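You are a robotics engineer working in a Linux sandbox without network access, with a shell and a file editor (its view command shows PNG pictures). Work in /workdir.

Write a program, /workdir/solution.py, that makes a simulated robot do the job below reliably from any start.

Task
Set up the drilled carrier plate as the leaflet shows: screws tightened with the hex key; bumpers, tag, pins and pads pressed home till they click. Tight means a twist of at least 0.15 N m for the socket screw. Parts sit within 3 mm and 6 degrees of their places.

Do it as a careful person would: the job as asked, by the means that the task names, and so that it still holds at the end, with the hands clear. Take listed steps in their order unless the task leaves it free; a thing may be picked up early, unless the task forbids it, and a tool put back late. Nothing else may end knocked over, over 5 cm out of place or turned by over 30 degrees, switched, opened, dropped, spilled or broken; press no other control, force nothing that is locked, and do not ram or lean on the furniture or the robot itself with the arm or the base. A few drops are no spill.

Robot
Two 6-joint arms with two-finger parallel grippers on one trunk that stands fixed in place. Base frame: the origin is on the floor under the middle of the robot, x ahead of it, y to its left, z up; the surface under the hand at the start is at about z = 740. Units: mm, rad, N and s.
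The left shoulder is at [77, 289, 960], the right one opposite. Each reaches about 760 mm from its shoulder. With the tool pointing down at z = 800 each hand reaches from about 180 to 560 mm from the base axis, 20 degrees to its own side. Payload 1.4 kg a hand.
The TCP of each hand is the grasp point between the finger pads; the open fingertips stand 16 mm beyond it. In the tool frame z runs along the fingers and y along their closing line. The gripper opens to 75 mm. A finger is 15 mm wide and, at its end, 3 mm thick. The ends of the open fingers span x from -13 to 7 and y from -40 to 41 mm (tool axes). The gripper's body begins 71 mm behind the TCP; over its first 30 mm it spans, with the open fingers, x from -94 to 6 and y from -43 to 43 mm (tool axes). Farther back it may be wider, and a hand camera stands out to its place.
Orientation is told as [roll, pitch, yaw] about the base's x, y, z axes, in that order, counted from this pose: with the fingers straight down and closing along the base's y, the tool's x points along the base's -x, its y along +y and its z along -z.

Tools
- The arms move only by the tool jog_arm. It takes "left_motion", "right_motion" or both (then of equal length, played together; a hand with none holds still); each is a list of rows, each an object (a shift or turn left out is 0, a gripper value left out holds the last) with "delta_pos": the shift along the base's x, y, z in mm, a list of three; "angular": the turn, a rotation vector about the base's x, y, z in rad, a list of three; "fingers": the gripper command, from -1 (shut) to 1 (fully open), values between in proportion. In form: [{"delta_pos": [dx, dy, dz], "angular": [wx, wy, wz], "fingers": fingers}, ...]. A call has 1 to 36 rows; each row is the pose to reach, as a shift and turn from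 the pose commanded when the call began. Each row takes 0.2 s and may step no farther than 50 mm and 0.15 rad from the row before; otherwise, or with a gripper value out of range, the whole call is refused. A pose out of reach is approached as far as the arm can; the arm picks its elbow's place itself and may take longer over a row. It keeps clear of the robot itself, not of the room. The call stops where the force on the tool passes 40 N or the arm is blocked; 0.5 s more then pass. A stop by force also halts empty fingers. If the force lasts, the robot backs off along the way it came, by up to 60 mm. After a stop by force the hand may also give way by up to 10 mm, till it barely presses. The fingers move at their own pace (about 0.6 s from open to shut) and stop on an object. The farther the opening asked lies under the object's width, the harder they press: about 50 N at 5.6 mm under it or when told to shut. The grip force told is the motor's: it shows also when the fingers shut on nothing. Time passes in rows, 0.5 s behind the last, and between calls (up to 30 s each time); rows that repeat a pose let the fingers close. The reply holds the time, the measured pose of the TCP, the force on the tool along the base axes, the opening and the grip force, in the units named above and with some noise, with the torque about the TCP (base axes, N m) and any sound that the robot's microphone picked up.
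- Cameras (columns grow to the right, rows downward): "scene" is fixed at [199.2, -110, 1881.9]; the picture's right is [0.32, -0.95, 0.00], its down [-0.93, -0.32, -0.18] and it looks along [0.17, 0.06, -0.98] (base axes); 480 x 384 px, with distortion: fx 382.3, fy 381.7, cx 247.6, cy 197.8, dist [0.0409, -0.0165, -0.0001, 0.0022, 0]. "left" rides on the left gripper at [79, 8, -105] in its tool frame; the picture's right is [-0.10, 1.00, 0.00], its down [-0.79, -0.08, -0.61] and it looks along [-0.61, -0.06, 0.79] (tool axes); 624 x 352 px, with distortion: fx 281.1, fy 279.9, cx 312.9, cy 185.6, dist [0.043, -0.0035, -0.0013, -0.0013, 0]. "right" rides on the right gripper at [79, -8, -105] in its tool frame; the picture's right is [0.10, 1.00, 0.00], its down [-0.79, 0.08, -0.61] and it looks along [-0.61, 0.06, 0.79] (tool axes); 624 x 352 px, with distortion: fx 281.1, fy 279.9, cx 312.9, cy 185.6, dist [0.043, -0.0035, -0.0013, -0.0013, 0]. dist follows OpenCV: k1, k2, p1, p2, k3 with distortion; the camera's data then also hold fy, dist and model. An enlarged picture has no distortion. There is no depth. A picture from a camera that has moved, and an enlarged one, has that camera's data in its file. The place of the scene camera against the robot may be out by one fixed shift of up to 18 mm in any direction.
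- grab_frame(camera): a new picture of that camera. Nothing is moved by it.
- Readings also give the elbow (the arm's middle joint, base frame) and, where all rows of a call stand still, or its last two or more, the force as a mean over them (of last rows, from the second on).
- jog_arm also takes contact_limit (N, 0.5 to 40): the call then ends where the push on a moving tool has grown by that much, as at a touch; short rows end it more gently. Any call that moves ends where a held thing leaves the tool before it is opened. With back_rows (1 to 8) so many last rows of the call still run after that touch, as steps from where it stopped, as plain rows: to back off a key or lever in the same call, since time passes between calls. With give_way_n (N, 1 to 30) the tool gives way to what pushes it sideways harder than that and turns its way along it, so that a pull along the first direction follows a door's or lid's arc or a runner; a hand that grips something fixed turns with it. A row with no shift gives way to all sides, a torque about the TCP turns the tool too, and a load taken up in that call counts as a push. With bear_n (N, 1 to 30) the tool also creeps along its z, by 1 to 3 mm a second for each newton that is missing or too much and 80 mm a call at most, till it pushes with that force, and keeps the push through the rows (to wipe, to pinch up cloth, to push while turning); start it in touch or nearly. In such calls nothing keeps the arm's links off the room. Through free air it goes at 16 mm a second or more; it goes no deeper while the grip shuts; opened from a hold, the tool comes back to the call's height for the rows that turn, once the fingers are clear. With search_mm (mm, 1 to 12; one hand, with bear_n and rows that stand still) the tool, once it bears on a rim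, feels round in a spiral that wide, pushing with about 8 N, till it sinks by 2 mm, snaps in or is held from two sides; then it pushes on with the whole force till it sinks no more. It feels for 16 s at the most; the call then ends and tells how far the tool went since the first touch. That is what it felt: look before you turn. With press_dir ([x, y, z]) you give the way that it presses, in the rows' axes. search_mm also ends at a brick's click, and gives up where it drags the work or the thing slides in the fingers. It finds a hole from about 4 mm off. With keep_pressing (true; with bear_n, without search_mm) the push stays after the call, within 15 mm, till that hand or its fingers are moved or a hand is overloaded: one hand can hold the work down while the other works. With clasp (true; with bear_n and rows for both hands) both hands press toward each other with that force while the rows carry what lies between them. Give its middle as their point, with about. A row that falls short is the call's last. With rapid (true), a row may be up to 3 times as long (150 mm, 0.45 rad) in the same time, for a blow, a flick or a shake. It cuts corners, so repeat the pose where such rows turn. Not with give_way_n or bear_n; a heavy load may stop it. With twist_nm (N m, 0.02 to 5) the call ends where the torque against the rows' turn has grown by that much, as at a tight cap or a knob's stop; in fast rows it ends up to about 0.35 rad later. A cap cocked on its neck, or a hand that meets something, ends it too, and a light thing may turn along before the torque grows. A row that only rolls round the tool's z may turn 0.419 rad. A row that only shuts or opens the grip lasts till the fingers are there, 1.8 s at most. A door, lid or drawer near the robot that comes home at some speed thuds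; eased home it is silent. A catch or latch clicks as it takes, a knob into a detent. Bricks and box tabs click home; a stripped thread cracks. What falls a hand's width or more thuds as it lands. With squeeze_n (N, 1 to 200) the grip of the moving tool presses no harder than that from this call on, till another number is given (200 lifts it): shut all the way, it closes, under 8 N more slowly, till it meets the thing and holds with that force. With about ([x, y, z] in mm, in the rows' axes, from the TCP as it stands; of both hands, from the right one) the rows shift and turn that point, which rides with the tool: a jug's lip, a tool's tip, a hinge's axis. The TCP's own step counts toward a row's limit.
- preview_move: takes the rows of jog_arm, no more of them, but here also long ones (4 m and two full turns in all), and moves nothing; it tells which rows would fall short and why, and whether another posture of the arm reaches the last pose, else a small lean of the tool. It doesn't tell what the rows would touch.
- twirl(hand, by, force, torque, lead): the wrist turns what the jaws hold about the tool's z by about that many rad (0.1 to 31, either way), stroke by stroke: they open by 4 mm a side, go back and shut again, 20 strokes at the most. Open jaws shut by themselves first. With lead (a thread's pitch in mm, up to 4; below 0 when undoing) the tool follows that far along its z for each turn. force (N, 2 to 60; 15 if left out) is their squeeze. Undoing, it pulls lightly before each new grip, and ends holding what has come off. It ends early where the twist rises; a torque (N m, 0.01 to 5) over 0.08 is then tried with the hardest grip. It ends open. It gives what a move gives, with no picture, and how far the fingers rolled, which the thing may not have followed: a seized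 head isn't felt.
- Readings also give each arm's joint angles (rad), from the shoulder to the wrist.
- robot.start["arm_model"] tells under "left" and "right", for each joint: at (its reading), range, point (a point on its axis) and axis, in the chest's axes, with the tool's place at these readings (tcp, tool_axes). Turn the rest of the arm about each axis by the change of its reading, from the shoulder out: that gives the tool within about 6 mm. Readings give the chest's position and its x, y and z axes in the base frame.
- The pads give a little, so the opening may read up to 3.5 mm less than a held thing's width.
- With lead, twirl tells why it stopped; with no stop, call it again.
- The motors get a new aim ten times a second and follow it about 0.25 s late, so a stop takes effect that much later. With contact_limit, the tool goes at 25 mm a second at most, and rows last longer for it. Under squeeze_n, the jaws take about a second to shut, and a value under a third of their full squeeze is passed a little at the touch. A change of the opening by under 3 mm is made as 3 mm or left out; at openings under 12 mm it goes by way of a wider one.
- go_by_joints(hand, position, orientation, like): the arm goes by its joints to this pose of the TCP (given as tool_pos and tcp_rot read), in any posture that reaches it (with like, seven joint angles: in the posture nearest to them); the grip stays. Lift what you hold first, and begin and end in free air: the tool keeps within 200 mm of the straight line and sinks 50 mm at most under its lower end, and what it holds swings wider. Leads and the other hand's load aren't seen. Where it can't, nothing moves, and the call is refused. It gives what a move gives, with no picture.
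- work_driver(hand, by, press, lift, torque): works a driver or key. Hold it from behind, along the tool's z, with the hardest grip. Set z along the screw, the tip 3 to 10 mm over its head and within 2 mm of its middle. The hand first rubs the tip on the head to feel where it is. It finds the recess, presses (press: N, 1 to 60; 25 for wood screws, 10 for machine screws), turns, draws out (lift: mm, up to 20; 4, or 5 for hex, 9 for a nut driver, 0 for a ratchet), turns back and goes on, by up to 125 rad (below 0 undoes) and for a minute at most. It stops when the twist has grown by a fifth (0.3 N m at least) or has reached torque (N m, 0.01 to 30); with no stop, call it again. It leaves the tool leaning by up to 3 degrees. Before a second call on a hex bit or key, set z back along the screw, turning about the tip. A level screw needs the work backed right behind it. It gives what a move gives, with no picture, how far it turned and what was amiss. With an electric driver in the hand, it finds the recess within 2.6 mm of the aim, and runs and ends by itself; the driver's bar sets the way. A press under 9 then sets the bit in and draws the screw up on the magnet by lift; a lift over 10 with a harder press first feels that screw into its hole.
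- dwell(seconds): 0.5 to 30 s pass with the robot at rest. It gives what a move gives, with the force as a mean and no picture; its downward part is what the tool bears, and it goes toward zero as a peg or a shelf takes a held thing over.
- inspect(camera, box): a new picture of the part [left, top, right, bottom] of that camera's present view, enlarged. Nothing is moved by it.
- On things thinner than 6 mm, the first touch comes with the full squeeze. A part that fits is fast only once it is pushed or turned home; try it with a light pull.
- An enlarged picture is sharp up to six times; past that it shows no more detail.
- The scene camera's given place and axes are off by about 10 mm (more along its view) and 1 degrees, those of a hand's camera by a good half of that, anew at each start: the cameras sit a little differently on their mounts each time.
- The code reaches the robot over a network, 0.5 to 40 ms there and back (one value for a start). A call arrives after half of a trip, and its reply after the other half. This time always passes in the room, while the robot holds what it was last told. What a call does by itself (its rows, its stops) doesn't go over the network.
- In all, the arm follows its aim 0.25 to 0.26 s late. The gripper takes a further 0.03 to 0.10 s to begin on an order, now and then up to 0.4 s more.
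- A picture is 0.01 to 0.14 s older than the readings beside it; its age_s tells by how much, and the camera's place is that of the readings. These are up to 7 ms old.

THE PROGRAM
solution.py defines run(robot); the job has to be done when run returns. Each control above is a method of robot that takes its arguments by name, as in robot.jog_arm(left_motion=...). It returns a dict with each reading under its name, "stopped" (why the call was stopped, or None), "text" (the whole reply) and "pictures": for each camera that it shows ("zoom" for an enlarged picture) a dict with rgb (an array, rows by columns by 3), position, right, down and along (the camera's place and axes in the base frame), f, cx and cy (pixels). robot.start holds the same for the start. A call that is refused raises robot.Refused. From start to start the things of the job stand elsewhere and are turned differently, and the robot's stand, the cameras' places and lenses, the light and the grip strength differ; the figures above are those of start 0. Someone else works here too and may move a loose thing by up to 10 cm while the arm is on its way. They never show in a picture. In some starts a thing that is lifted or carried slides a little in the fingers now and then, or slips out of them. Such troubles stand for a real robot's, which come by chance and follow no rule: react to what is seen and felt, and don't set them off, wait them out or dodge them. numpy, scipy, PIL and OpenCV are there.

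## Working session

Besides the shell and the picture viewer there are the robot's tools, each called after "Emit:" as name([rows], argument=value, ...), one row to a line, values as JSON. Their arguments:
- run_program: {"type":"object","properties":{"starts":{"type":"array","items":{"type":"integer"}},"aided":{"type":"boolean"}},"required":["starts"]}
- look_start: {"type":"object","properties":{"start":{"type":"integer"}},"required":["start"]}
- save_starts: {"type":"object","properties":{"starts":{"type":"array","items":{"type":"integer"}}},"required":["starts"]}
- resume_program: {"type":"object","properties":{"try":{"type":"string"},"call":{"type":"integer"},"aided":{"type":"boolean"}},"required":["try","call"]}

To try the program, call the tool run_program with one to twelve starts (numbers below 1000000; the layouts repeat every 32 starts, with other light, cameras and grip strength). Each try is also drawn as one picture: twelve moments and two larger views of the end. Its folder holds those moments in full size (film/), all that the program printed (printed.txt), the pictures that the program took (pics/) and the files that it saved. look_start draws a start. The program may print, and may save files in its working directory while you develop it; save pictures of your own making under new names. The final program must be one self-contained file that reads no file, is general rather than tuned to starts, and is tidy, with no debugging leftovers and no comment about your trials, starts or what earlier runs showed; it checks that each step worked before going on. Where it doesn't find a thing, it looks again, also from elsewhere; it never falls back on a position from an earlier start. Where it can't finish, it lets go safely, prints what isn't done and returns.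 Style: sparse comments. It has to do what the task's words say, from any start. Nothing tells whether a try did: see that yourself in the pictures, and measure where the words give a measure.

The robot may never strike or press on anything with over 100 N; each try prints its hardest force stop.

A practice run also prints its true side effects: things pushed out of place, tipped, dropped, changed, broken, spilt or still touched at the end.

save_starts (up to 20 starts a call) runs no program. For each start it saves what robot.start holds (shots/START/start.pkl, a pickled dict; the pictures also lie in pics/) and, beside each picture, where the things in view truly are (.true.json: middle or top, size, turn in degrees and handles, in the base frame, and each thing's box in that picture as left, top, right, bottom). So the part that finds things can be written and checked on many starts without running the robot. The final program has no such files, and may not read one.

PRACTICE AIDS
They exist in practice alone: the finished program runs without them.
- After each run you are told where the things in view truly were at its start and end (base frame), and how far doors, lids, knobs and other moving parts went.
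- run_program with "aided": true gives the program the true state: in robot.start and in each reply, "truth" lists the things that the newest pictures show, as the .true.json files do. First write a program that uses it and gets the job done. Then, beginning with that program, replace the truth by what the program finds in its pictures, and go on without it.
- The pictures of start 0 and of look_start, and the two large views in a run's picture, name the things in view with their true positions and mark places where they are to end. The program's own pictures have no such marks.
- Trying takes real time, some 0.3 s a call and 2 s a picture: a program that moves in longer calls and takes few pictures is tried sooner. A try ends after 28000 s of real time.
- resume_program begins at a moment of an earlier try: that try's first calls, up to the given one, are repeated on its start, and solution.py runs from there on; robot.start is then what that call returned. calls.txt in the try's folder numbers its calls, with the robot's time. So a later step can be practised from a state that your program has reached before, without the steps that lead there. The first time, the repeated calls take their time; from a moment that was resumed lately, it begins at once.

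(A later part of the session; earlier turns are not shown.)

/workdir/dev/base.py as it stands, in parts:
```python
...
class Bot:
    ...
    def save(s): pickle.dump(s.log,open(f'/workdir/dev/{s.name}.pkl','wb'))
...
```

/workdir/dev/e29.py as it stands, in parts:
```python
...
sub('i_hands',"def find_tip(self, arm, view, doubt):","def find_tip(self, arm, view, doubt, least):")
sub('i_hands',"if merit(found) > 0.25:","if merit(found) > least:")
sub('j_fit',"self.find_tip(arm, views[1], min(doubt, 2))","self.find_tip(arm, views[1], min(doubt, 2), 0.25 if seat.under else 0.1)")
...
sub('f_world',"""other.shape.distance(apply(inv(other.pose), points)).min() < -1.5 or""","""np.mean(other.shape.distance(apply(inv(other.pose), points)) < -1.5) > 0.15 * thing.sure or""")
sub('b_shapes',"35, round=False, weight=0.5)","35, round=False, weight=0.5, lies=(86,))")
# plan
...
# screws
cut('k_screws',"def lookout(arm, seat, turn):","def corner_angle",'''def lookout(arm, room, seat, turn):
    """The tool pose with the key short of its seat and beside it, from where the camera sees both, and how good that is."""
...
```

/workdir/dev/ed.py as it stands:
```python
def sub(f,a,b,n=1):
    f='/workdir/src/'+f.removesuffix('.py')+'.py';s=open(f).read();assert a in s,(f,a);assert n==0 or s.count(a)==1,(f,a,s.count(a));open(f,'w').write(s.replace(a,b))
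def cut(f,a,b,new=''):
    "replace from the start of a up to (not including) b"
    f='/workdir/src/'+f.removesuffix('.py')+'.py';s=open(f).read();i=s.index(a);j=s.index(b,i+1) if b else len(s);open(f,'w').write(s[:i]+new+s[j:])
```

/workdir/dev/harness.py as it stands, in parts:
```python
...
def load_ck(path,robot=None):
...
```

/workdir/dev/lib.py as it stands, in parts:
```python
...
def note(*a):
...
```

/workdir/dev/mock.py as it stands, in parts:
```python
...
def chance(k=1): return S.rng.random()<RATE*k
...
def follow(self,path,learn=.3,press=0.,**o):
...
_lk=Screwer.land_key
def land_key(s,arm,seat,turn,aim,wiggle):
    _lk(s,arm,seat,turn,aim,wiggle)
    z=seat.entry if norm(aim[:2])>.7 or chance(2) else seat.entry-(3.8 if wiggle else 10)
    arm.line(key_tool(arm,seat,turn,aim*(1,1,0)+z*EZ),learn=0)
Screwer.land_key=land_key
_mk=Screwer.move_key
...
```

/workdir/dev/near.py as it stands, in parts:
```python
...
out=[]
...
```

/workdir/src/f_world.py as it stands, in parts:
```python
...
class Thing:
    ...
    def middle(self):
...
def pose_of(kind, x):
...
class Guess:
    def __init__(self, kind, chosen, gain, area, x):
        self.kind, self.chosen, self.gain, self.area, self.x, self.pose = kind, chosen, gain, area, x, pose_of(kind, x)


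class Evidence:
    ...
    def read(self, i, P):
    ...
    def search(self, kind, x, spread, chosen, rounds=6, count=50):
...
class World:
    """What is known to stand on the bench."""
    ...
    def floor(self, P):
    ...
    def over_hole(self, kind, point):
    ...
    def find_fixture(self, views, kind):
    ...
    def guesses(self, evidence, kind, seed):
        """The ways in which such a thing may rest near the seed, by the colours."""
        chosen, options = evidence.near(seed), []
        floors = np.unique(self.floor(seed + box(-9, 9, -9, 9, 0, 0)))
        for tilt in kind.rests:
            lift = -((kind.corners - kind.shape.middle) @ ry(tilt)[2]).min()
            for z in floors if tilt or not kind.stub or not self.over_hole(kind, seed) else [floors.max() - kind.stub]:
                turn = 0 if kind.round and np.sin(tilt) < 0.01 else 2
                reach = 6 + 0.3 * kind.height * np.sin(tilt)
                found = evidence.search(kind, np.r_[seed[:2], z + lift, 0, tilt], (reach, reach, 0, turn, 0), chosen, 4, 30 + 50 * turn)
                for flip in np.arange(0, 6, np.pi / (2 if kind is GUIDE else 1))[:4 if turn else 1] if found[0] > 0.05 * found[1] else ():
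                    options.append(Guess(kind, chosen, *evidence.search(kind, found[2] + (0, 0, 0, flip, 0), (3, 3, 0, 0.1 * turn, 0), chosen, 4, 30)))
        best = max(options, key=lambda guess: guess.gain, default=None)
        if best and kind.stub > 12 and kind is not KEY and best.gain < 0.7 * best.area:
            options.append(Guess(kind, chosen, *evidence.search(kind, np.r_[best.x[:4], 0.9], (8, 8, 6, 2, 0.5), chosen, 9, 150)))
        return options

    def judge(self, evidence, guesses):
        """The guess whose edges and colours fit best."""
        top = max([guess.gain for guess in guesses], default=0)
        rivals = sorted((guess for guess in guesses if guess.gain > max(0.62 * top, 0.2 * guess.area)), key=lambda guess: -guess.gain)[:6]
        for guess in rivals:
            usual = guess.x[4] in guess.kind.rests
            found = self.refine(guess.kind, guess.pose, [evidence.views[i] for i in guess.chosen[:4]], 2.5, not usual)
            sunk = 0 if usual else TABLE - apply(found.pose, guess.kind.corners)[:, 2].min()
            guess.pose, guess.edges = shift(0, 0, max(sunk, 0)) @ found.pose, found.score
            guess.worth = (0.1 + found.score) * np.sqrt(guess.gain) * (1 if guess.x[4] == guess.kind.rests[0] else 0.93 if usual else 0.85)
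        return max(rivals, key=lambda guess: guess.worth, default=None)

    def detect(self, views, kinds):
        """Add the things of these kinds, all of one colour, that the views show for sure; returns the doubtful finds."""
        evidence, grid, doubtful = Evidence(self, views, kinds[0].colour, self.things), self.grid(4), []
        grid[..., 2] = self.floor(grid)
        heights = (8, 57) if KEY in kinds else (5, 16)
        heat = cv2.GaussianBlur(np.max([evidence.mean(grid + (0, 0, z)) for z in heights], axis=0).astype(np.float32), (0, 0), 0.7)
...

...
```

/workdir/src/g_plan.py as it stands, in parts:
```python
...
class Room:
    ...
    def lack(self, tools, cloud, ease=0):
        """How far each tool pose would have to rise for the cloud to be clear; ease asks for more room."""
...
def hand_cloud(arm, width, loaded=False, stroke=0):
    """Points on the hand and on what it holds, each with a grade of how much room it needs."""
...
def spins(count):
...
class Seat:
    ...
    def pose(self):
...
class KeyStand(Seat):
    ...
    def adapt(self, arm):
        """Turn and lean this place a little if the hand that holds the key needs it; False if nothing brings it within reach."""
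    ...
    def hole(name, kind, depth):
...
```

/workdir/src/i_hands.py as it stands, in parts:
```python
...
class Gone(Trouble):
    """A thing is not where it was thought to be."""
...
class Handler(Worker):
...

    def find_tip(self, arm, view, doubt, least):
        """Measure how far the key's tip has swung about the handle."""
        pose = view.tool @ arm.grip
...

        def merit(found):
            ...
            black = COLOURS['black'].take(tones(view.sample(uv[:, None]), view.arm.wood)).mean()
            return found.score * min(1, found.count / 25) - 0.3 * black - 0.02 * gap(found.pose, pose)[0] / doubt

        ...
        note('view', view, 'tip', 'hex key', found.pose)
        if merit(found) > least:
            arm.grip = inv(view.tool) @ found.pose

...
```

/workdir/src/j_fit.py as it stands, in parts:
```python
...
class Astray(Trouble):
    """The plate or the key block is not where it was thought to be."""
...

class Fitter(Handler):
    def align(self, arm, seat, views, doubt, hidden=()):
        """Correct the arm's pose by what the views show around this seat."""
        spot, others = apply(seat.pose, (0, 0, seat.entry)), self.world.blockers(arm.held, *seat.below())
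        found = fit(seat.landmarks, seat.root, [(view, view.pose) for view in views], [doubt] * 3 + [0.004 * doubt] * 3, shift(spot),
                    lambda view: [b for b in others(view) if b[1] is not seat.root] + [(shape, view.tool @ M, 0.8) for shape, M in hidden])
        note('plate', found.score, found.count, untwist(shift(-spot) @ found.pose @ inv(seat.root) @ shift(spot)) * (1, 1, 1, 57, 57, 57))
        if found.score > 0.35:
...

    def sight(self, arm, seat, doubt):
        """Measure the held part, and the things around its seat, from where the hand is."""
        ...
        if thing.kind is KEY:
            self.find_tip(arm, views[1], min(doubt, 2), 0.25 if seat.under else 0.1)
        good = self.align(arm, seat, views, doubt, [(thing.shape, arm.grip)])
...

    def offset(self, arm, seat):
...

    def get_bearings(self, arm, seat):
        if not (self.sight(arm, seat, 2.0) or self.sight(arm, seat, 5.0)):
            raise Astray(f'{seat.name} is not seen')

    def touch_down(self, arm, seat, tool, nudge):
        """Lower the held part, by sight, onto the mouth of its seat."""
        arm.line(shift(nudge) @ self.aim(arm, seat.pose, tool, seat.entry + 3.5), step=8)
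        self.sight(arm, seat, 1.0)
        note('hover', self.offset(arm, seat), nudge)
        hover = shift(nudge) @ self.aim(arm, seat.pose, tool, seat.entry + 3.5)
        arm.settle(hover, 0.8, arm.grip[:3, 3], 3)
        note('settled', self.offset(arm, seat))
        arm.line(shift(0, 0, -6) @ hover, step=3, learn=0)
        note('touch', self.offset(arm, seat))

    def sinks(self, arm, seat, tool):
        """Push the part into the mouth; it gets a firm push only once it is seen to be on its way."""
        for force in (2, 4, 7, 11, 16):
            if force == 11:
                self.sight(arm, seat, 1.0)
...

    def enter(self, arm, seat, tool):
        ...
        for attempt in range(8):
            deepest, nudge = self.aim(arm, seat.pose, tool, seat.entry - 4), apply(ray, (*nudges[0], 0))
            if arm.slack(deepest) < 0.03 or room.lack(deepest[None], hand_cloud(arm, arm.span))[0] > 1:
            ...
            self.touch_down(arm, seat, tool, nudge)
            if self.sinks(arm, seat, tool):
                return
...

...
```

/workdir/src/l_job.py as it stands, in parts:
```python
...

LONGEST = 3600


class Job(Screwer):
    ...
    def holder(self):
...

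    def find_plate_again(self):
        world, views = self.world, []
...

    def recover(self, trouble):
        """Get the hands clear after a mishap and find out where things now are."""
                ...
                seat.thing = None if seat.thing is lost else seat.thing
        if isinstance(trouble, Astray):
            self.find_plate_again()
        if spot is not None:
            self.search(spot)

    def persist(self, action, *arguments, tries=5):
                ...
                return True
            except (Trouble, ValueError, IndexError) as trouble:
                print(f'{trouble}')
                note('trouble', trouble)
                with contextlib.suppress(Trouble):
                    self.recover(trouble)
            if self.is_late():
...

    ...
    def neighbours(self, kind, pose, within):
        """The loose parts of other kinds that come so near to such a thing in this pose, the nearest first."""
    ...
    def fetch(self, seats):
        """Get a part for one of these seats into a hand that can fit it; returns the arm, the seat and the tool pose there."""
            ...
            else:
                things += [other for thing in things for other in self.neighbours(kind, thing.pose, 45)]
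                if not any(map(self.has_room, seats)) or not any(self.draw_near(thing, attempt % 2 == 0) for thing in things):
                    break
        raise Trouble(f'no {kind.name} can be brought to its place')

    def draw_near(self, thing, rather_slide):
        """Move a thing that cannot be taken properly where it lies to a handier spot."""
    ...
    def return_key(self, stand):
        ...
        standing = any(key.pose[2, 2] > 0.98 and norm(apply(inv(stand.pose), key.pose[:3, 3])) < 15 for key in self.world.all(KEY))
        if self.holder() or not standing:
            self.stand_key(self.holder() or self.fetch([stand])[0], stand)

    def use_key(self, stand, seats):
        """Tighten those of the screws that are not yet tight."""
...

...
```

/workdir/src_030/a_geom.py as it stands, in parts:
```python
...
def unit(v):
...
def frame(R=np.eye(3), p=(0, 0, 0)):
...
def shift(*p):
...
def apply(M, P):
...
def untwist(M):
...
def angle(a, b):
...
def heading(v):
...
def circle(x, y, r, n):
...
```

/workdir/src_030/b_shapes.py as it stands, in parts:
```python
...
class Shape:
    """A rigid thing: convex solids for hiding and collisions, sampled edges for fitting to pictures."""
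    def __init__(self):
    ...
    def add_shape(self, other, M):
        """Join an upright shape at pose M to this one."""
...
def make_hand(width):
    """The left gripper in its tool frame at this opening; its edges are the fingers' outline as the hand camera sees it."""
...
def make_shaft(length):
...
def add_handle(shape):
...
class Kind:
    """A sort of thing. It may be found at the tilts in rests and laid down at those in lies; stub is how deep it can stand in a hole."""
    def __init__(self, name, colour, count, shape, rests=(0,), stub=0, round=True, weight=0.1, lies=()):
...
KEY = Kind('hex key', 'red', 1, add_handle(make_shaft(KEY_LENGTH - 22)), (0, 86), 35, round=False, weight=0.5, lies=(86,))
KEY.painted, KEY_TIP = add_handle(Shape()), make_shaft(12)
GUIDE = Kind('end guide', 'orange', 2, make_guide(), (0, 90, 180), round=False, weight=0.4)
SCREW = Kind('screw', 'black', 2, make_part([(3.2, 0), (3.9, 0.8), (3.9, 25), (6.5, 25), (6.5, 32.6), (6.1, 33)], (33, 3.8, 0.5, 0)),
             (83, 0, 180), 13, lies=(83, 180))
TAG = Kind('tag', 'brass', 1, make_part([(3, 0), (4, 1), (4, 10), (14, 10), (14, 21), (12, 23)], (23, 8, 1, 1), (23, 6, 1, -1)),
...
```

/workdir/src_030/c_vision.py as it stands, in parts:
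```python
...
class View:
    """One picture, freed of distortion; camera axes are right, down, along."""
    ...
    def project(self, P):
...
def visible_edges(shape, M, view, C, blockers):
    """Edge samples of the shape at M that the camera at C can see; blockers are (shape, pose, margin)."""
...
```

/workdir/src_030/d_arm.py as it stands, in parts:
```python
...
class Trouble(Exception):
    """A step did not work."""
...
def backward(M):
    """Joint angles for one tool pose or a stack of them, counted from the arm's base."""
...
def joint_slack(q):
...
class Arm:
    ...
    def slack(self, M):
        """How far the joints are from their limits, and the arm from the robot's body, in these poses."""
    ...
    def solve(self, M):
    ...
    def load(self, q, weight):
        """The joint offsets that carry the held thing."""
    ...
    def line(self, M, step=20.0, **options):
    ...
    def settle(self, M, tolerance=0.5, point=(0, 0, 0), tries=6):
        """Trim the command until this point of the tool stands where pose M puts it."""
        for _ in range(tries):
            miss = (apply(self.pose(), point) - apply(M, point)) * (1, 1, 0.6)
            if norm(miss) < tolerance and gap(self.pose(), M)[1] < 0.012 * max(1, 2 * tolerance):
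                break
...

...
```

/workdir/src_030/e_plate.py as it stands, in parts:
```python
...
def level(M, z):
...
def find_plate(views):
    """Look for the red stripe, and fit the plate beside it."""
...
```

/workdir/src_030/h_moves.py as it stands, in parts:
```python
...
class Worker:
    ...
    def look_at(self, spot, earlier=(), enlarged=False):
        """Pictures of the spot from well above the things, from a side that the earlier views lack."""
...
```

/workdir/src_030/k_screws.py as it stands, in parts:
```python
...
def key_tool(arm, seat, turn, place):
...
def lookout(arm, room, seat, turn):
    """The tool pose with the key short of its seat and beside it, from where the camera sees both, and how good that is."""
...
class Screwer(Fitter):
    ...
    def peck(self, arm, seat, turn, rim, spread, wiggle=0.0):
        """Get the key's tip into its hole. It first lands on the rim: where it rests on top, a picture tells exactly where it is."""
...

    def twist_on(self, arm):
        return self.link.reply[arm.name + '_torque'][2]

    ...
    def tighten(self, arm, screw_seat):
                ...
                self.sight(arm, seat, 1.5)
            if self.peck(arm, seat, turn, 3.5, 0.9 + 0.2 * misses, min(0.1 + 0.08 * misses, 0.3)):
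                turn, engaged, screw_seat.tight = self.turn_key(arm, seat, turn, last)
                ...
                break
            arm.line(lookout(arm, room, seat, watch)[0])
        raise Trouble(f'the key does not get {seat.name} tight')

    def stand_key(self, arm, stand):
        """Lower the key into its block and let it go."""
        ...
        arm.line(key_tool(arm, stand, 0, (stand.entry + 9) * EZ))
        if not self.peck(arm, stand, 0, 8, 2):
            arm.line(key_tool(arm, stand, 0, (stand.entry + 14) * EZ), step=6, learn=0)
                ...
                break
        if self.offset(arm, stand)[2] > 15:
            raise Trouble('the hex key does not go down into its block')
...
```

```bash
cd /workdir/dev; export OMP_NUM_THREADS=1 OPENBLAS_NUM_THREADS=1; cat > e201.py <<'EOF'
from ed import *
# settle within reach
sub('d_arm','''        """Trim the command until this point of the tool stands where pose M puts it."""
''','''        """Trim the command until this point of the tool stands where pose M puts it."""
        if joint_slack(self.solve(M)) < -0.03:
            raise Trouble('a pose is beyond the reach of the arm')
''')
# align / bearings
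cut('j_fit','''        found = fit(seat.landmarks, seat.root''','''        note('plate', found.score''','''
        def fit_within(doubt):
            return fit(seat.landmarks, seat.root, [(view, view.pose) for view in views], [doubt] * 3 + [0.004 * doubt] * 3, shift(spot),
                       lambda view: [b for b in others(view) if b[1] is not seat.root] + [(shape, view.tool @ M, 0.8) for shape, M in hidden])

        found = fit_within(doubt)
        if found.score < 0.5:
            found = max(found, fit_within(2.5 * doubt), key=lambda found: found.score)
''')
cut('j_fit','    def get_bearings(','    def touch_down(','''    def get_bearings(self, arm, seat):
        """Find the seat from above it. A correction beyond the arm's usual error means that the plate has moved."""
        if not (self.sight(arm, seat, 2.0) or self.sight(arm, seat, 3.0)):
            raise Astray(f'{seat.name} is not seen')
        correction = untwist(shift(-seat.pose[:3, 3]) @ arm.local @ shift(seat.pose[:3, 3]))
        note('bearings', correction * (1, 1, 1, 57, 57, 57))
        measured, self.plate_measured = self.plate_measured, False
        if seat.root is self.world.plate and not measured and (norm(correction[:2]) > 9 or abs(correction[5]) > 0.025):
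            raise Astray('the plate has moved')

    def check_reach(self, arm, room, seat, tool):
        deepest = self.aim(arm, seat.pose, tool, seat.entry - 4)
        if arm.slack(deepest) < 0.03 or room.lack(deepest[None], hand_cloud(arm, arm.span))[0] > 1:
            raise Trouble(f'the {seat.kind.name} has turned in the fingers')

''')
sub('j_fit','''class Fitter(Handler):
''','''class Fitter(Handler):
    plate_measured = False

''')
sub('j_fit','def touch_down(self, arm, seat, tool, nudge):','def touch_down(self, arm, room, seat, tool, nudge):')
sub('j_fit','''        arm.line(shift(nudge) @ self.aim(arm, seat.pose, tool, seat.entry + 3.5), step=8)
        self.sight(arm, seat, 1.0)
''','''        self.check_reach(arm, room, seat, tool)
        arm.line(shift(nudge) @ self.aim(arm, seat.pose, tool, seat.entry + 3.5), step=8)
        self.sight(arm, seat, 1.0)
        self.check_reach(arm, room, seat, tool)
''')
cut('j_fit','''            deepest, nudge = self.aim''','''            if self.sinks(''','''            nudge = apply(ray, (*nudges[0], 0))
            self.touch_down(arm, room, seat, tool, nudge)
''')
sub('j_fit','''        for force in (2, 4, 7, 11, 16):
            if force == 11:''','''        for force in (2, 4, 7, 11, 16, 20, 8):
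            if force == 20 and self.offset(arm, seat)[2] > seat.entry - 3:
                return False
            if force == 11:''')
sub('j_fit',"self.find_tip(arm, views[1], min(doubt, 2), 0.25 if seat.under else 0.1)","self.find_tip(arm, views[1], *((min(doubt, 2), 0.3) if seat.under else (2, 0)))")
sub('i_hands','''    def find_tip(self, arm, view, doubt, least):
        """Measure how far the key's tip has swung about the handle."""''','''    def find_tip(self, arm, view, doubt, shun_black):
        """Measure how far the key's tip has swung about the handle."""''')
sub('i_hands','- 0.3 * black -','- shun_black * black -')
sub('i_hands','if merit(found) > least:','if merit(found) > 0.25:')
# job
cut('l_job','    def find_plate_again(','    def recover(','''    def find_fixtures_again(self):
        """Measure the plate and the key block anew, in case they have been pushed."""
        world, views = self.world, []
        for arm in self.arms:
            arm.local = np.eye(4)
        for spot in [world.plate[:3, 3]] * 3 + [block.middle() for block in world.all(BLOCK) if self.holder() and self.holder().held.kind is KEY] * 2:
            views += self.look_at(spot, views)
        found, self.plate_measured = find_plate(views), True
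        distance, turn = gap(level(found.pose, PLATE_TOP), world.plate) if found else (0, 0)
        note('plate again', distance, np.degrees(turn))
        if (distance > 4 or turn > 0.015) and turn < 0.7:
            moved = level(found.pose, PLATE_TOP) @ inv(world.plate)
            world.plate = moved @ world.plate
            for thing in world.all(*PARTS):
                thing.pose = moved @ thing.pose if thing.home else thing.pose
        if len(views) > 3:
            blocks = world.all(BLOCK)
            world.things = [thing for thing in world.things if thing not in blocks]
            world.things += world.find_fixture(views, BLOCK) or blocks

''')
sub('l_job','''        if isinstance(trouble, Astray):
            self.find_plate_again()
''','''        if isinstance(trouble, (Astray, Balked)) or isinstance(trouble, Stopped) and not lost:
            self.find_fixtures_again()
''')
cut('l_job','''                things += [other for thing in things''','''        raise Trouble(f'no {kind.name} can''','''                doubtful = [thing for thing in things if not thing.sure]
                things += [other for thing in things if thing.sure for other in self.neighbours(kind, thing.pose, 45)]
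                if not any(map(self.has_room, seats)):
                    break
                if not any(self.draw_near(thing, attempt % 2 == 0) for thing in things):
                    if doubtful:
                        raise Gone(doubtful[0])
                    break
''')
cut('l_job','''        if self.holder() or not standing:''','''    def use_key(''','''        if self.holder() and stand.adapt(self.holder()):
            self.stand_key(self.holder(), stand)
        elif self.holder() or not standing:
            self.stand_key(self.fetch([stand])[0], stand)

''')
# key landing
cut('k_screws','    def land_key(','    def twist_on(','''    def land_key(self, arm, seat, turn, aim, depth):
        """Set the tip down, always coming from the same side so that the joints' play tells alike."""
        up, aside = aim + (seat.entry + 4.5) * EZ, 4 * np.cross(EZ, unit(apply(inv(seat.pose), arm.base)))
        lifted = self.offset(arm, seat) * (1, 1, 0) + up * EZ
        arm.follow([arm.solve(key_tool(arm, seat, turn, place)) for place in (lifted, up + aside, up)], learn=0, step=5, rest=2)
        note('hover', self.offset(arm, seat), aim)
        arm.line(key_tool(arm, seat, turn, aim + (seat.entry - depth) * EZ), learn=0, step=3)
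        note('touch', self.offset(arm, seat))

    def wiggle_key(self, arm, seat, turn, aim, wiggle):
        path = [arm.solve(key_tool(arm, seat, turn + step * wiggle, aim + (seat.entry - 1.5) * EZ)) for step in (0, 0.5, 1, -0.5, -1, 0)]
        arm.follow([q for i, q in enumerate(path) if i % 5 == 0 or joint_slack(q) > 0.02], learn=0, press=3, turn=0.08, step=6, rest=2)
        note('wiggled', self.offset(arm, seat))

    def sight_line(self, arm, seat):
        return unit(self.offset(arm, seat) - (inv(seat.pose) @ arm.pose() @ arm.eye)[:3, 3])

    def sight_tip(self, arm, seat):
        """Look at the tip while it rests on top: as its height is known, one picture tells exactly where it is."""
        seen, ray = self.sight(arm, seat, 1.0), self.sight_line(arm, seat)
        slide = ray * np.clip(seat.entry - self.offset(arm, seat)[2], -4, 4) / ray[2]
        arm.grip = shift((inv(arm.pose()) @ seat.pose)[:3, :3] @ slide) @ arm.grip
        note('peck', self.offset(arm, seat), 'slide', slide)
        return seen

    def find_socket(self, arm, seat, turn, spread, wiggle):
        """Get the key's tip into the screw's socket, after a first landing on its rim."""
        goals = [3.5 * EY, 0 * EY, 0 * EY] + [spread * rz(2.1 * i + i // 3) @ EX for i in range(6)]
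        goals, lead = [rz(heading(self.sight_line(arm, seat))) @ goal for goal in goals], np.zeros(3)
        for attempt in range(8):
            self.land_key(arm, seat, turn, goals[0] + lead, 1.5)
            self.wiggle_key(arm, seat, turn, goals[0] + lead, wiggle)
            place = self.offset(arm, seat)
            if seat.entry - place[2] > (2.2 if attempt else 3.5) and norm(place[:2]) < 4:
                return True
            lead = lead - 0.8 * np.clip(place - goals[0], -3, 3) * (1, 1, 0)
            if self.sight_tip(arm, seat) and attempt and norm(self.offset(arm, seat)[:2]) < 0.65:
                return True
            if not attempt or norm((self.offset(arm, seat) - goals[0])[:2]) < 0.6 * spread:
                goals = goals[1:]
        return False

    def find_hole(self, arm, stand):
        """Get the key's tip into the block, each time after a gentle landing beside the hole."""
        facing, lead = rz(heading(self.sight_line(arm, stand))), np.zeros(3)
        for goal in ((-1, 0, 0), (-3, 0, 0), (1, 0, 0), (-1.5, 1.5, 0), (-1.5, -1.5, 0)):
            self.land_key(arm, stand, 0, facing @ (0, 8, 0) + lead, 3.5)
            lead = lead - 0.8 * np.clip(self.offset(arm, stand) - facing @ (0, 8, 0), -3, 3) * (1, 1, 0)
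            self.sight_tip(arm, stand)
            self.land_key(arm, stand, 0, facing @ goal + lead, 3.5)
            arm.line(key_tool(arm, stand, 0, facing @ goal + lead + (stand.entry - 12) * EZ), learn=0, step=4, rest=2)
            note('plunged', self.offset(arm, stand), facing @ goal)
            if self.offset(arm, stand)[2] < stand.entry - 4:
                return True
        return False

''')
sub('k_screws','self.peck(arm, seat, turn, 3.5, 0.9','self.find_socket(arm, seat, turn, 0.9')
sub('k_screws','if not self.peck(arm, stand, 0, 8, 2):','if not self.find_hole(arm, stand):')
sub('k_screws','if self.offset(arm, stand)[2] > 15:','if self.offset(arm, stand)[2] > 24:')
sub('k_screws','''                break
            arm.line(lookout(arm, room, seat, watch)[0])''','''                break
            if abs(turn - watch) > 2:
                arm.line(key_tool(arm, seat, (turn + watch) / 2, (seat.entry + 14) * EZ))
            arm.line(lookout(arm, room, seat, watch)[0])''')
# propped key
sub('f_world','''(8, 8, 6, 2, 0.5), chosen, 9, 150)))
        return options
''','''(8, 8, 6, 2, 0.5), chosen, 9, 150)))
        if best and kind is KEY and best.x[4]:
            options = [guess for guess in options + self.propped(evidence, best) if not guess.x[4] or self.is_above_floor(guess)]
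        return options

    def propped(self, evidence, lying):
        """A fallen key may lean on something: guesses with the handle at any height and the shaft swung about it."""
        gain, area, x = evidence.search(KEY, lying.x, (6, 6, 12, 0.2, 0), lying.chosen, 6, 60)
        handle, lever = apply(pose_of(KEY, x), KEY.painted.middle), KEY.shape.middle - KEY.painted.middle
        return [Guess(KEY, lying.chosen, gain, area, np.r_[handle + rz(yaw) @ ry(tilt) @ lever, yaw, tilt])
                for yaw in (x[3], x[3] + np.pi) for tilt in np.radians(np.arange(42, 170, 12))]

    def is_above_floor(self, guess):
        shaft = apply(guess.pose, np.outer((0, 25, 50), EZ))
        return (shaft[:, 2] > self.floor(shaft) - 8).all()
''')
sub('f_world','''key=lambda guess: -guess.gain)[:6]
''','''key=lambda guess: -guess.gain)
        rivals = rivals[:6] + [guess for guess in rivals[6:] if guess.kind is KEY]
''')
EOF
python e201.py
python - <<'EOF'
s=open('mock.py').read()
s=s.replace('''def land_key(s,arm,seat,turn,aim,wiggle):
    _lk(s,arm,seat,turn,aim,wiggle)
    z=seat.entry if norm(aim[:2])>.7 or chance(2) else seat.entry-(3.8 if wiggle else 10)
    arm.line(key_tool(arm,seat,turn,aim*(1,1,0)+z*EZ),learn=0)
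Screwer.land_key=land_key''','''def land_key(s,arm,seat,turn,aim,depth):
    _lk(s,arm,seat,turn,aim,depth)
    z=seat.entry if norm(aim[:2])>.7 or chance(2) else seat.entry-3.8
    arm.line(key_tool(arm,seat,turn,aim*(1,1,0)+z*EZ),learn=0)
Screwer.land_key=land_key
Screwer.wiggle_key=lambda *a:None''')
open('mock.py','w').write(s)
EOF
cat > t120.py <<'EOF'
from harness import *
import json
from PIL import Image
def wide(run,job,n):
    f=glob.glob(f'/workdir/runs/{run}*/pics/{n:03d}_[lr]*.json')[0];j=json.load(open(f));j['rgb']=np.array(Image.open(f[:-4]+'png').convert('RGB'))
    v=View(j);arm=[a for a in job.arms if a.name in f][0]
    v.arm=arm;v.joints=backward(shift(-arm.base-arm.skew)@v.told@inv(arm.mount));v.hand=make_hand(75.);arm.local=np.eye(4);arm.place(v);return v
def nums(run,a,b): return sorted(n for f in glob.glob(f'/workdir/runs/{run}*/pics/*_[lr]*.json') for n in [int(f.split('/')[-1].split('_')[0])] if a<=n<=b)
out=[]
for run,ck,a,b in eval(sys.argv[1]):
    job,_=load_ck(f'ck/{ck}.pkl');W=job.world
    N=nums(run,a,b)[:int(sys.argv[2])];views=[wide(run,job,n) for n in N]
    W.things=[t for t in W.things if t.kind is not KEY];t0=time.time();d=W.detect(views,[KEY])
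    print(run,N,f'{time.time()-t0:.1f}s',[(t.middle().round(),round(np.degrees(angle(t.pose[:3,2],EZ))),round(t.fill,2),round(t.edges,2),t.sure) for t in W.all(KEY)+d])
    for t in (W.all(KEY)+d)[:1]:
        for v in views[:4]:
            im=v.rgb.copy();uv=v.project(apply(inv(v.pose),t.middle()));r=int(80*v.f[0]/norm(v.pose[:3,3]-t.middle()))
            im=cv2.resize(cv2.getRectSubPix(im,(2*r,2*r),tuple(uv)),(280,280),interpolation=cv2.INTER_CUBIC);im=np.uint8(255*(im/255.)**.7)
            for p in v.project(apply(inv(v.pose),visible_edges(KEY.shape,t.pose,v,v.pose,())[::2,:3])): cv2.circle(im,tuple(np.int32((p-uv)*140/r+140)),0,(0,255,0),-1)
            out.append(im)
    while len(out)%4: out.append(np.zeros((280,280,3),np.uint8))
Image.fromarray(np.vstack([np.hstack(out[i:i+4]) for i in range(0,len(out),4)])).save('/workdir/v/a.png')
EOF
for r in 148 139 129; do grep -n "^search" -B14 ../runs/030_start$r/log.txt | grep "grab_frame\|search" | cut -c1-130 | head -12; done; ls ck | grep "^129" | tr '\n' ' '
```

```text
118-103 grab_frame None w1.6 c43 {'camera': 'left'} 
120-105 grab_frame None w1.1 c43 {'camera': 'left'} 
122-107 grab_frame None w1.0 c43 {'camera': 'left'} 
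124:search [298.55 179.46 750.  ] [] [('tag', array([254.92, 322.65, 750.04]), np.float64(0.9837769589497667)), ('screw', array([3
1162-606 grab_frame None w1.2 c90 {'camera': 'left'} 
1164-608 grab_frame None w1.2 c91 {'camera': 'left'} 
1167-611 grab_frame None w1.3 c91 {'camera': 'right'} 
1169:search [439.79  79.6  778.  ] ['hex key'] []
1329-757 grab_frame None w1.3 c155 {'camera': 'left'} 
1331-759 grab_frame None w1.2 c156 {'camera': 'left'} 
1334-762 grab_frame None w1.1 c156 {'camera': 'right'} 
1336:search [442.72 109.05 778.  ] ['hex key', 'black post'] []
1335-664 grab_frame None w0.9 c96 {'camera': 'left'} 
1338-667 grab_frame None w0.9 c97 {'camera': 'right'} 
1341-670 grab_frame None w1.2 c97 {'camera': 'left'} 
1343:search [539.7   19.44 778.  ] [] [('bumper', array([694.43,   6.52, 749.  ]), np.float64(0.9421619393327374)), ('hex key', ar
1352-676 grab_frame None w0.9 c101 {'camera': 'left'} 
1355-679 grab_frame None w0.9 c101 {'camera': 'right'} 
1358-682 grab_frame None w0.7 c101 {'camera': 'left'} 
1360:search [694.43   6.52 750.  ] [] [('pad', array([ 711.19, -117.75,  746.78]), np.float64(0.8944103730431998)), ('hex key', ar
1377-695 grab_frame None w1.2 c104 {'camera': 'right'} 
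1379-697 grab_frame None w0.7 c105 {'camera': 'right'} 
1381-699 grab_frame None w1.0 c105 {'camera': 'right'} 
1383:search [686.07 -39.43 750.  ] [] [('pad', array([ 711.19, -117.75,  746.78]), np.float64(0.8944103730431998)), ('hex key', ar
1371-660 grab_frame None w1.5 c109 {'camera': 'right'} 
1374-663 grab_frame None w1.0 c109 {'camera': 'left'} 
1377-666 grab_frame None w1.4 c110 {'camera': 'right'} 
1379:search [491.38 -20.18 778.  ] [] [('gold post', array([336.65, -47.17, 765.99]), np.float64(0.6998079832271126)), ('hex key',
1422-686 grab_frame None w1.1 c115 {'camera': 'right'} 
1425-689 grab_frame None w1.7 c116 {'camera': 'left'} 
1428-692 grab_frame None w1.0 c116 {'camera': 'right'} 
1430:search [490.26 -20.16 778.  ] [] [('gold post', array([336.65, -47.17, 765.99]), np.float64(0.6998079832271126)), ('hex key',
1934-940 grab_frame None w1.0 c138 {'camera': 'right'} 
1936-942 grab_frame None w0.7 c138 {'camera': 'right'} 
1938-944 grab_frame None w0.7 c139 {'camera': 'right'} 
1940:search [ 700.73 -333.74  750.  ] [] [('pad', array([ 650.33, -341.31,  746.79]), np.float64(0.8425377823058744)), ('bumper', 
129_1404.0.pkl 129_1438.8.pkl 129_1474.9.pkl 129_1578.9.pkl 129_1615.2.pkl 129_1679.3.pkl 129_179.5.pkl 129_1990.2.pkl 129_2053.9.pkl 129_2088.8.pkl 129_2138.9.pkl 129_2169.7.pkl 129_220.7.pkl 129_288.2.pkl 129_334.3.pkl 129_404.5.pkl 
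```

```bash
cd /workdir/dev; export OMP_NUM_THREADS=1 OPENBLAS_NUM_THREADS=1; python t120.py "[('030_start152','152_524.9',504,512),('030_start148','148_486.6',604,613),('030_start139','139_433.6',662,672),('030_start129','129_404.5',658,668)]" 3
```

```text
Traceback (most recent call last):
  File "/workdir/dev/t120.py", line 13, in <module>
    W.things=[t for t in W.things if t.kind is not KEY];t0=time.time();d=W.detect(views,[KEY])
                                                                         ~~~~~~~~^^^^^^^^^^^^^
  File "/workdir/src/f_world.py", line 218, in detect
    heat = cv2.GaussianBlur(np.max([evidence.mean(grid + (0, 0, z)) for z in heights], axis=0).astype(np.float32), (0, 0), 0.7)
cv2.error: OpenCV(4.12.0) :-1: error: (-5:Bad argument) in function 'GaussianBlur'
> Overload resolution failed:
>  - src is not a numpy array, neither a scalar
>  - Expected Ptr<cv::UMat> for argument 'src'
```

View /workdir/v/a.png

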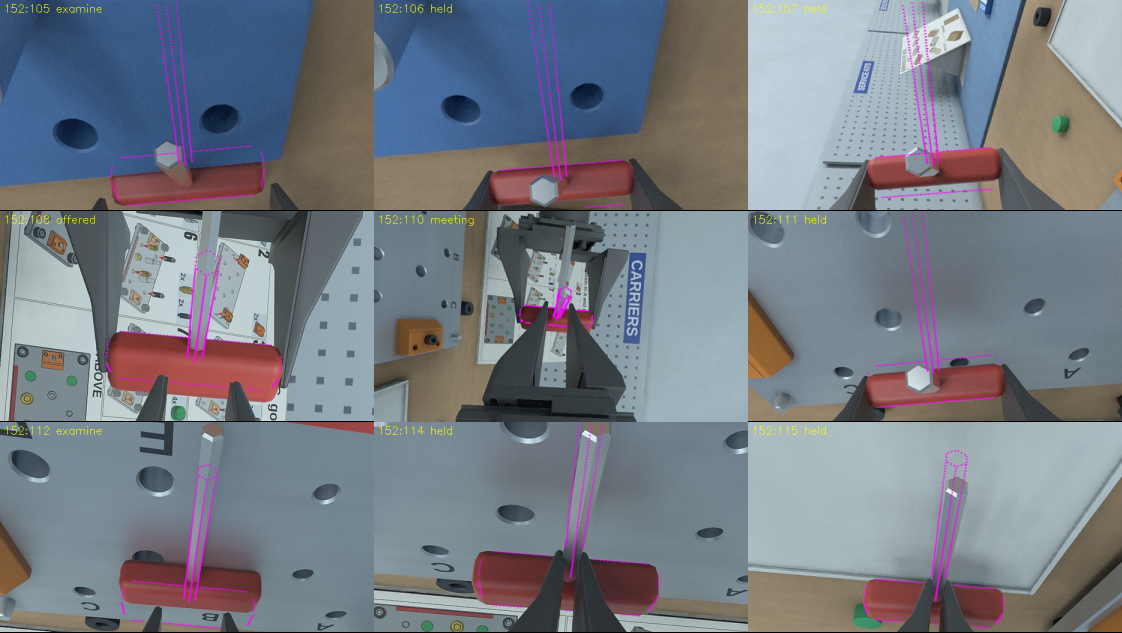

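```bash
cd /workdir/dev; export OMP_NUM_THREADS=1 OPENBLAS_NUM_THREADS=1; python - <<'EOF'
from ed import *
sub('l_job','LONGEST = 3600\n','LONGEST = 3600\nMISHAPS = (Trouble, ValueError, IndexError, cv2.error)\n')
sub('l_job','except (Trouble, ValueError, IndexError) as trouble:','except MISHAPS as trouble:')
sub('l_job','''                with contextlib.suppress(Trouble):
                    self.recover''','''                with contextlib.suppress(*MISHAPS):
                    self.recover''')
s=open('t120.py').read()
s=s.replace('''def nums(run,a,b): return sorted(n for f in glob.glob(f'/workdir/runs/{run}*/pics/*_[lr]*.json') for n in [int(f.split('/')[-1].split('_')[0])] if a<=n<=b)''','''def nums(run,a,b):
    P=sorted(n for f in glob.glob(f'/workdir/runs/{run}*/pics/*_[lr]*.json') for n in [int(f.split('/')[-1].split('_')[0])] if n)
    C=[int(l.split()[0]) for l in open(f'/workdir/runs/{run}/log.txt') if ' grab_frame ' in l]
    assert len(P)==len(C),(len(P),len(C))
    return [p for p,c in zip(P,C) if a<=c<=b]''')
open('t120.py','w').write(s)
EOF
python t120.py "[('030_start152','152_524.9',504,512),('030_start148','148_486.6',604,613),('030_start139','139_433.6',662,672),('030_start129','129_404.5',658,668)]" 3
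```

```text
030_start152 [555, 557, 559] 3.8s [(array([538., 406., 779.]), 126, np.float64(0.84), 0.45, np.True_)]
030_start148 [658, 660, 663] 0.6s []
030_start139 [717, 720, 723] 5.1s [(array([644.,  28., 814.]), 153, np.float64(0.75), 0.41, np.True_)]
030_start129 [712, 715, 718] 3.7s [(array([529., -14., 780.]), 95, np.float64(0.81), 0.41, np.True_)]
```

View /workdir/v/a.png

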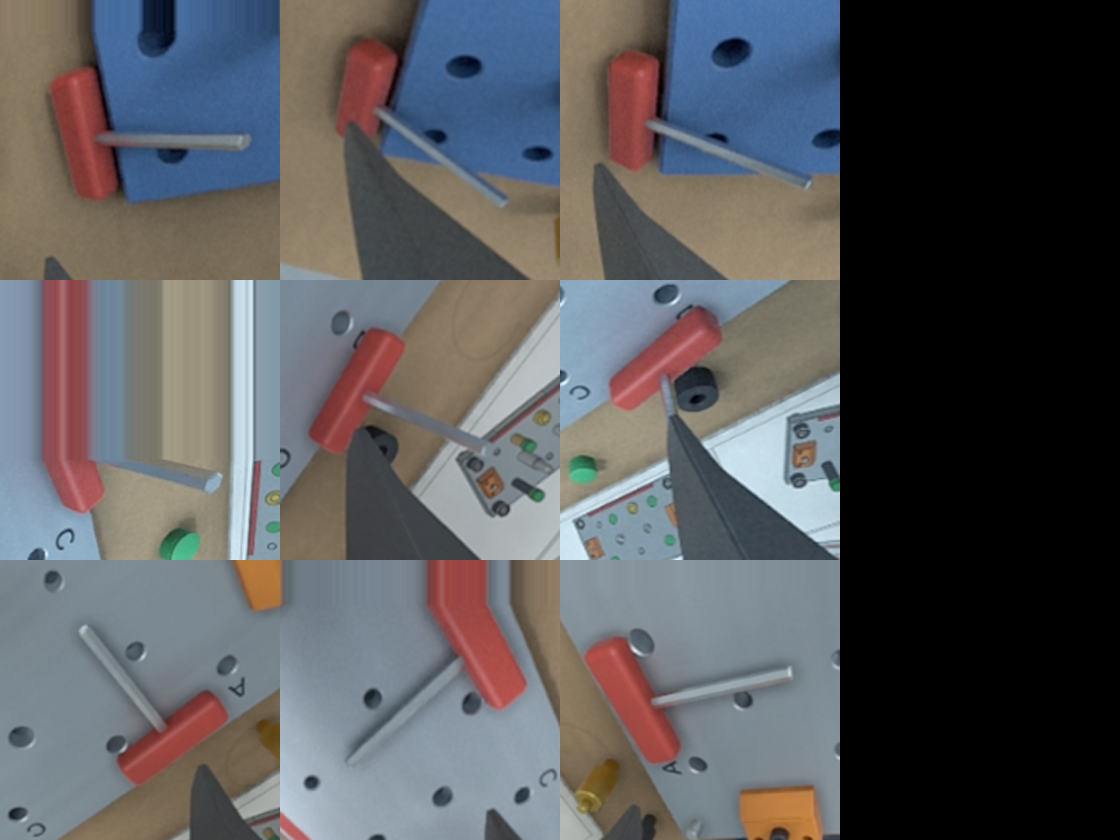

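```bash
cd /workdir/dev; export OMP_NUM_THREADS=1 OPENBLAS_NUM_THREADS=1; python - <<'EOF'
from ed import *
sub('f_world','heights = (8, 57) if','heights = (8, 30, 57) if')
s=open('t120.py').read()
s=s.replace("visible_edges(KEY.shape,t.pose,v,v.pose,())[::2,:3]","apply(t.pose,np.vstack([np.outer(np.arange(0,92,4),EZ),np.outer(np.arange(-36,37,4),EY)+91*EZ]))").replace("tuple(np.int32((p-uv)*140/r+140)),0,","tuple(np.int32((p-uv)*140/r+140).tolist()),1,")
open('t120.py','w').write(s)
EOF
python t120.py "[('030_start152','152_524.9',504,512),('030_start148','148_486.6',604,613),('030_start148','148_486.6',604,700)]" 3;python t120.py "[('030_start148','148_486.6',604,700),('030_start152','152_524.9',504,512)]" 8
```

```text
030_start152 [555, 557, 559] 1.7s [(array([538., 406., 779.]), 126, np.float64(0.85), 0.45, np.True_)]
030_start148 [658, 660, 663] 0.5s []
030_start148 [658, 660, 663] 0.5s []
030_start148 [658, 660, 663, 665, 669, 672, 675, 677] 1.5s []
030_start152 [555, 557, 559] 2.1s [(array([538., 406., 779.]), 126, np.float64(0.85), 0.45, np.True_)]
```

View /workdir/v/a.png

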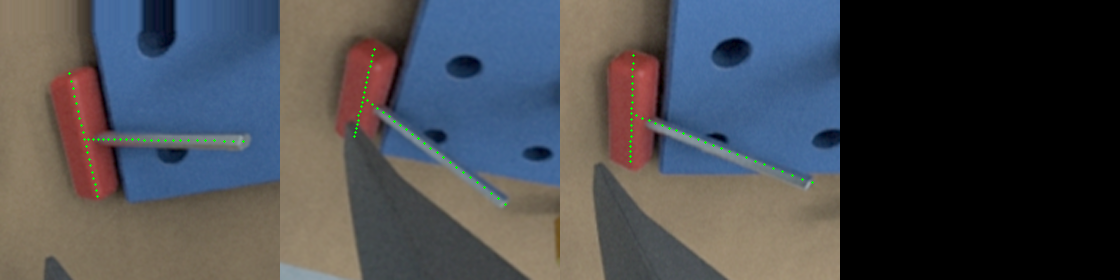

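```bash
cd /workdir/dev; export OMP_NUM_THREADS=1 OPENBLAS_NUM_THREADS=1; python near.py 030_start148 440 90 790 656 680; cat > t121.py <<'EOF'
exec(open('t120.py').read().split('out=[]')[0])
run='030_start148';job,_=load_ck('ck/148_486.6.pkl');W=job.world
views=[wide(run,job,n) for n in nums(run,604,613)]
W.things=[t for t in W.things if t.kind is not KEY]
j=World.judge
def judge(s,e,g):
    print(len(g),[(x.x.round(1),round(x.gain),round(x.area)) for x in g[:3]]);r=j(s,e,g);print('->',r and (r.x,r.edges));return r
World.judge=judge
print(W.detect(views,[KEY]))
EOF
python t121.py | cut -c1-260
```

```text
0 []
-> None
16 [(array([449.7, 203.7, 775. ,  -0.9,   1.5]), 148, 1700), (array([437.4, 194.3, 775. ,   1. ,   1.5]), -677, 3212), (array([450.3, 209. , 776.5,  -0.9,   1.6]), 191, 1735)]
-> None
17 [(array([324.3,  15. , 747. ,   1.5,   1.5]), 16, 25), (array([326.3,  15. , 747. ,   2.2,   1.5]), 0, 0), (array([323.8,   6.9, 753.8,   1.1,   1.4]), 40, 112)]
-> (array([360.23,  76.1 , 770.44,   4.23,   1.78]), 0.1797419173827001)
0 []
-> None
0 []
-> None
0 []
-> None
0 []
-> None
0 []
-> None
0 []
-> None
0 []
-> None
[]
```

View /workdir/v/a.png

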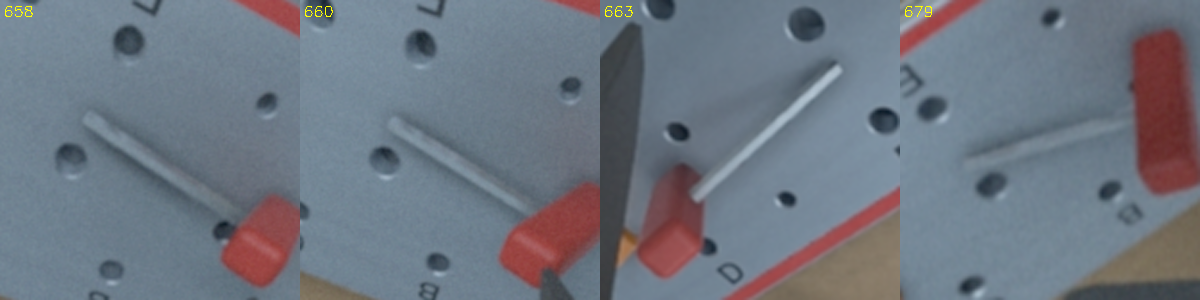

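```bash
cd /workdir/dev; export OMP_NUM_THREADS=1 OPENBLAS_NUM_THREADS=1; grep -n "def add_shape" -A12 ../src/b_shapes.py; python - <<'EOF'
from ed import *
cut('f_world','''        if best and kind is KEY and best.x[4]:''','''    def judge(''','''        if kind is KEY:
            options = [guess for guess in options + self.propped(evidence, seed, chosen) if not guess.x[4] or self.is_above_floor(guess)]
        return options

    def propped(self, evidence, seed, chosen):
        """A fallen key may lean on something: find its handle in any pose, and swing the shaft about that."""
        gain, area, x = evidence.search(HANDLE, np.r_[seed + 20 * EZ, 0, 1.5], (15, 15, 15, 2, 0.4), chosen, 9, 150)
        swings = spins(30) if gain > 0.4 * area and not self.over_hole(KEY, x[:3]) else []
        return [Guess(KEY, chosen, gain, area, x, pose_of(HANDLE, x) @ swing @ TO_HANDLE) for swing in swings]

    def is_above_floor(self, guess):
        shaft = apply(guess.pose, np.outer((0, 25, 50), EZ))
        return (shaft[:, 2] > self.floor(shaft) - 8).all()

''')
sub('f_world','''    def __init__(self, kind, chosen, gain, area, x):
        self.kind, self.chosen, self.gain, self.area, self.x, self.pose = kind, chosen, gain, area, x, pose_of(kind, x)
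''','''    def __init__(self, kind, chosen, gain, area, x, pose=None):
        self.kind, self.chosen, self.gain, self.area, self.x = kind, chosen, gain, area, x
        self.pose = pose_of(kind, x) if pose is None else pose
''')
sub('b_shapes','''KEY.painted, KEY_TIP = add_handle(Shape()), make_shaft(12)
''','''KEY.painted, KEY_TIP = add_handle(Shape()), make_shaft(12)
TO_HANDLE = frame(rx(np.pi / 2)) @ shift(-KEY.painted.middle)
HANDLE = Kind('handle', 'red', 1, Shape().add_shape(KEY.painted, TO_HANDLE))
''')
EOF
python t120.py "[('030_start152','152_524.9',504,512),('030_start148','148_486.6',604,613),('030_start139','139_433.6',662,672),('030_start129','129_404.5',658,668)]" 3; ls *.py | tr '\n' ' ' | cut -c1-1500; grep -l "check_world" *.py
```

```text
87:    def add_shape(self, other, M):
88-        """Join an upright shape at pose M to this one."""
89-        rows = other.rows.copy()
90-        rows[:, :12] = (rows[:, :12].reshape(-1, 3) @ M[:3, :3].T).reshape(-1, 12) + np.r_[M[:3, 3], np.zeros(9)]
91-        self.rows, self.sunk = np.vstack([self.rows, rows]), max(self.sunk, other.sunk)
92-        self.walls += [(*apply(M, (x, y, 0))[:2], r0, z0 + M[2, 3], r1, z1 + M[2, 3]) for x, y, r0, z0, r1, z1 in other.walls]
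93-        for hull in other.hulls:
94-            self.add_solid(apply(M, hull))
95-        return self
96-
97-    def edges(self, eye):
98-        """Edge samples that face the eye: point, direction, outward direction if on the outline, weight, dark side."""
99-        P, along, f1, f2 = (self.rows[:, i:i + 3] for i in (0, 3, 6, 9))
030_start152 [555, 557, 559] 3.0s [(array([538., 408., 777.]), 124, np.float64(0.89), 0.44, np.True_)]
030_start148 [658, 660, 663] 6.2s []
030_start139 [717, 720, 723] 2.9s [(array([637.,  27., 817.]), 164, np.float64(0.76), 0.46, np.True_)]
030_start129 [712, 715, 718] 4.7s [(array([531., -14., 772.]), 85, np.float64(0.82), 0.42, np.True_), (array([529., -11., 777.]), 90, np.float64(0.8), 0.38, False)]
att.py base.py cal0.py drive.py drive_ins.py e1.py e2.py e200.py e201.py e29.py e3.py e30.py e4.py e5.py ed.py ex5.py ex6.py fing.py harness.py keysum.py ky.py let.py lib.py mock.py near.py pfit.py plan.py plot.py seq.py show.py stub.py t1.py t10.py t100.py t101.py t102.py t103.py t11.py t110.py t111.py t112.py t113.py t12.py t120.py t121.py t13.py t14.py t15.py t2.py t20.py t21.py t22.py t23.py t24.py t25.py t26.py t27.py t28.py t3.py t30.py t31.py t4.py t40.py t41.py t42.py t5.py t50.py t51.py t52.py t53.py t54.py t55.py t56.py t6.py t60.py t61.py t62.py t63.py t64.py t7.py t70.py t71.py t72.py t73.py t8.py t80.py t81.py t82.py t83.py t84.py t85.py t86.py t87.py t88.py t89.py t9.py t90.py t91.py t92.py t93.py t94.py t95.py t96.py t97.py t98.py t99.py topv.py util.py vw.py 
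drive.py
drive_ins.py
harness.py
```

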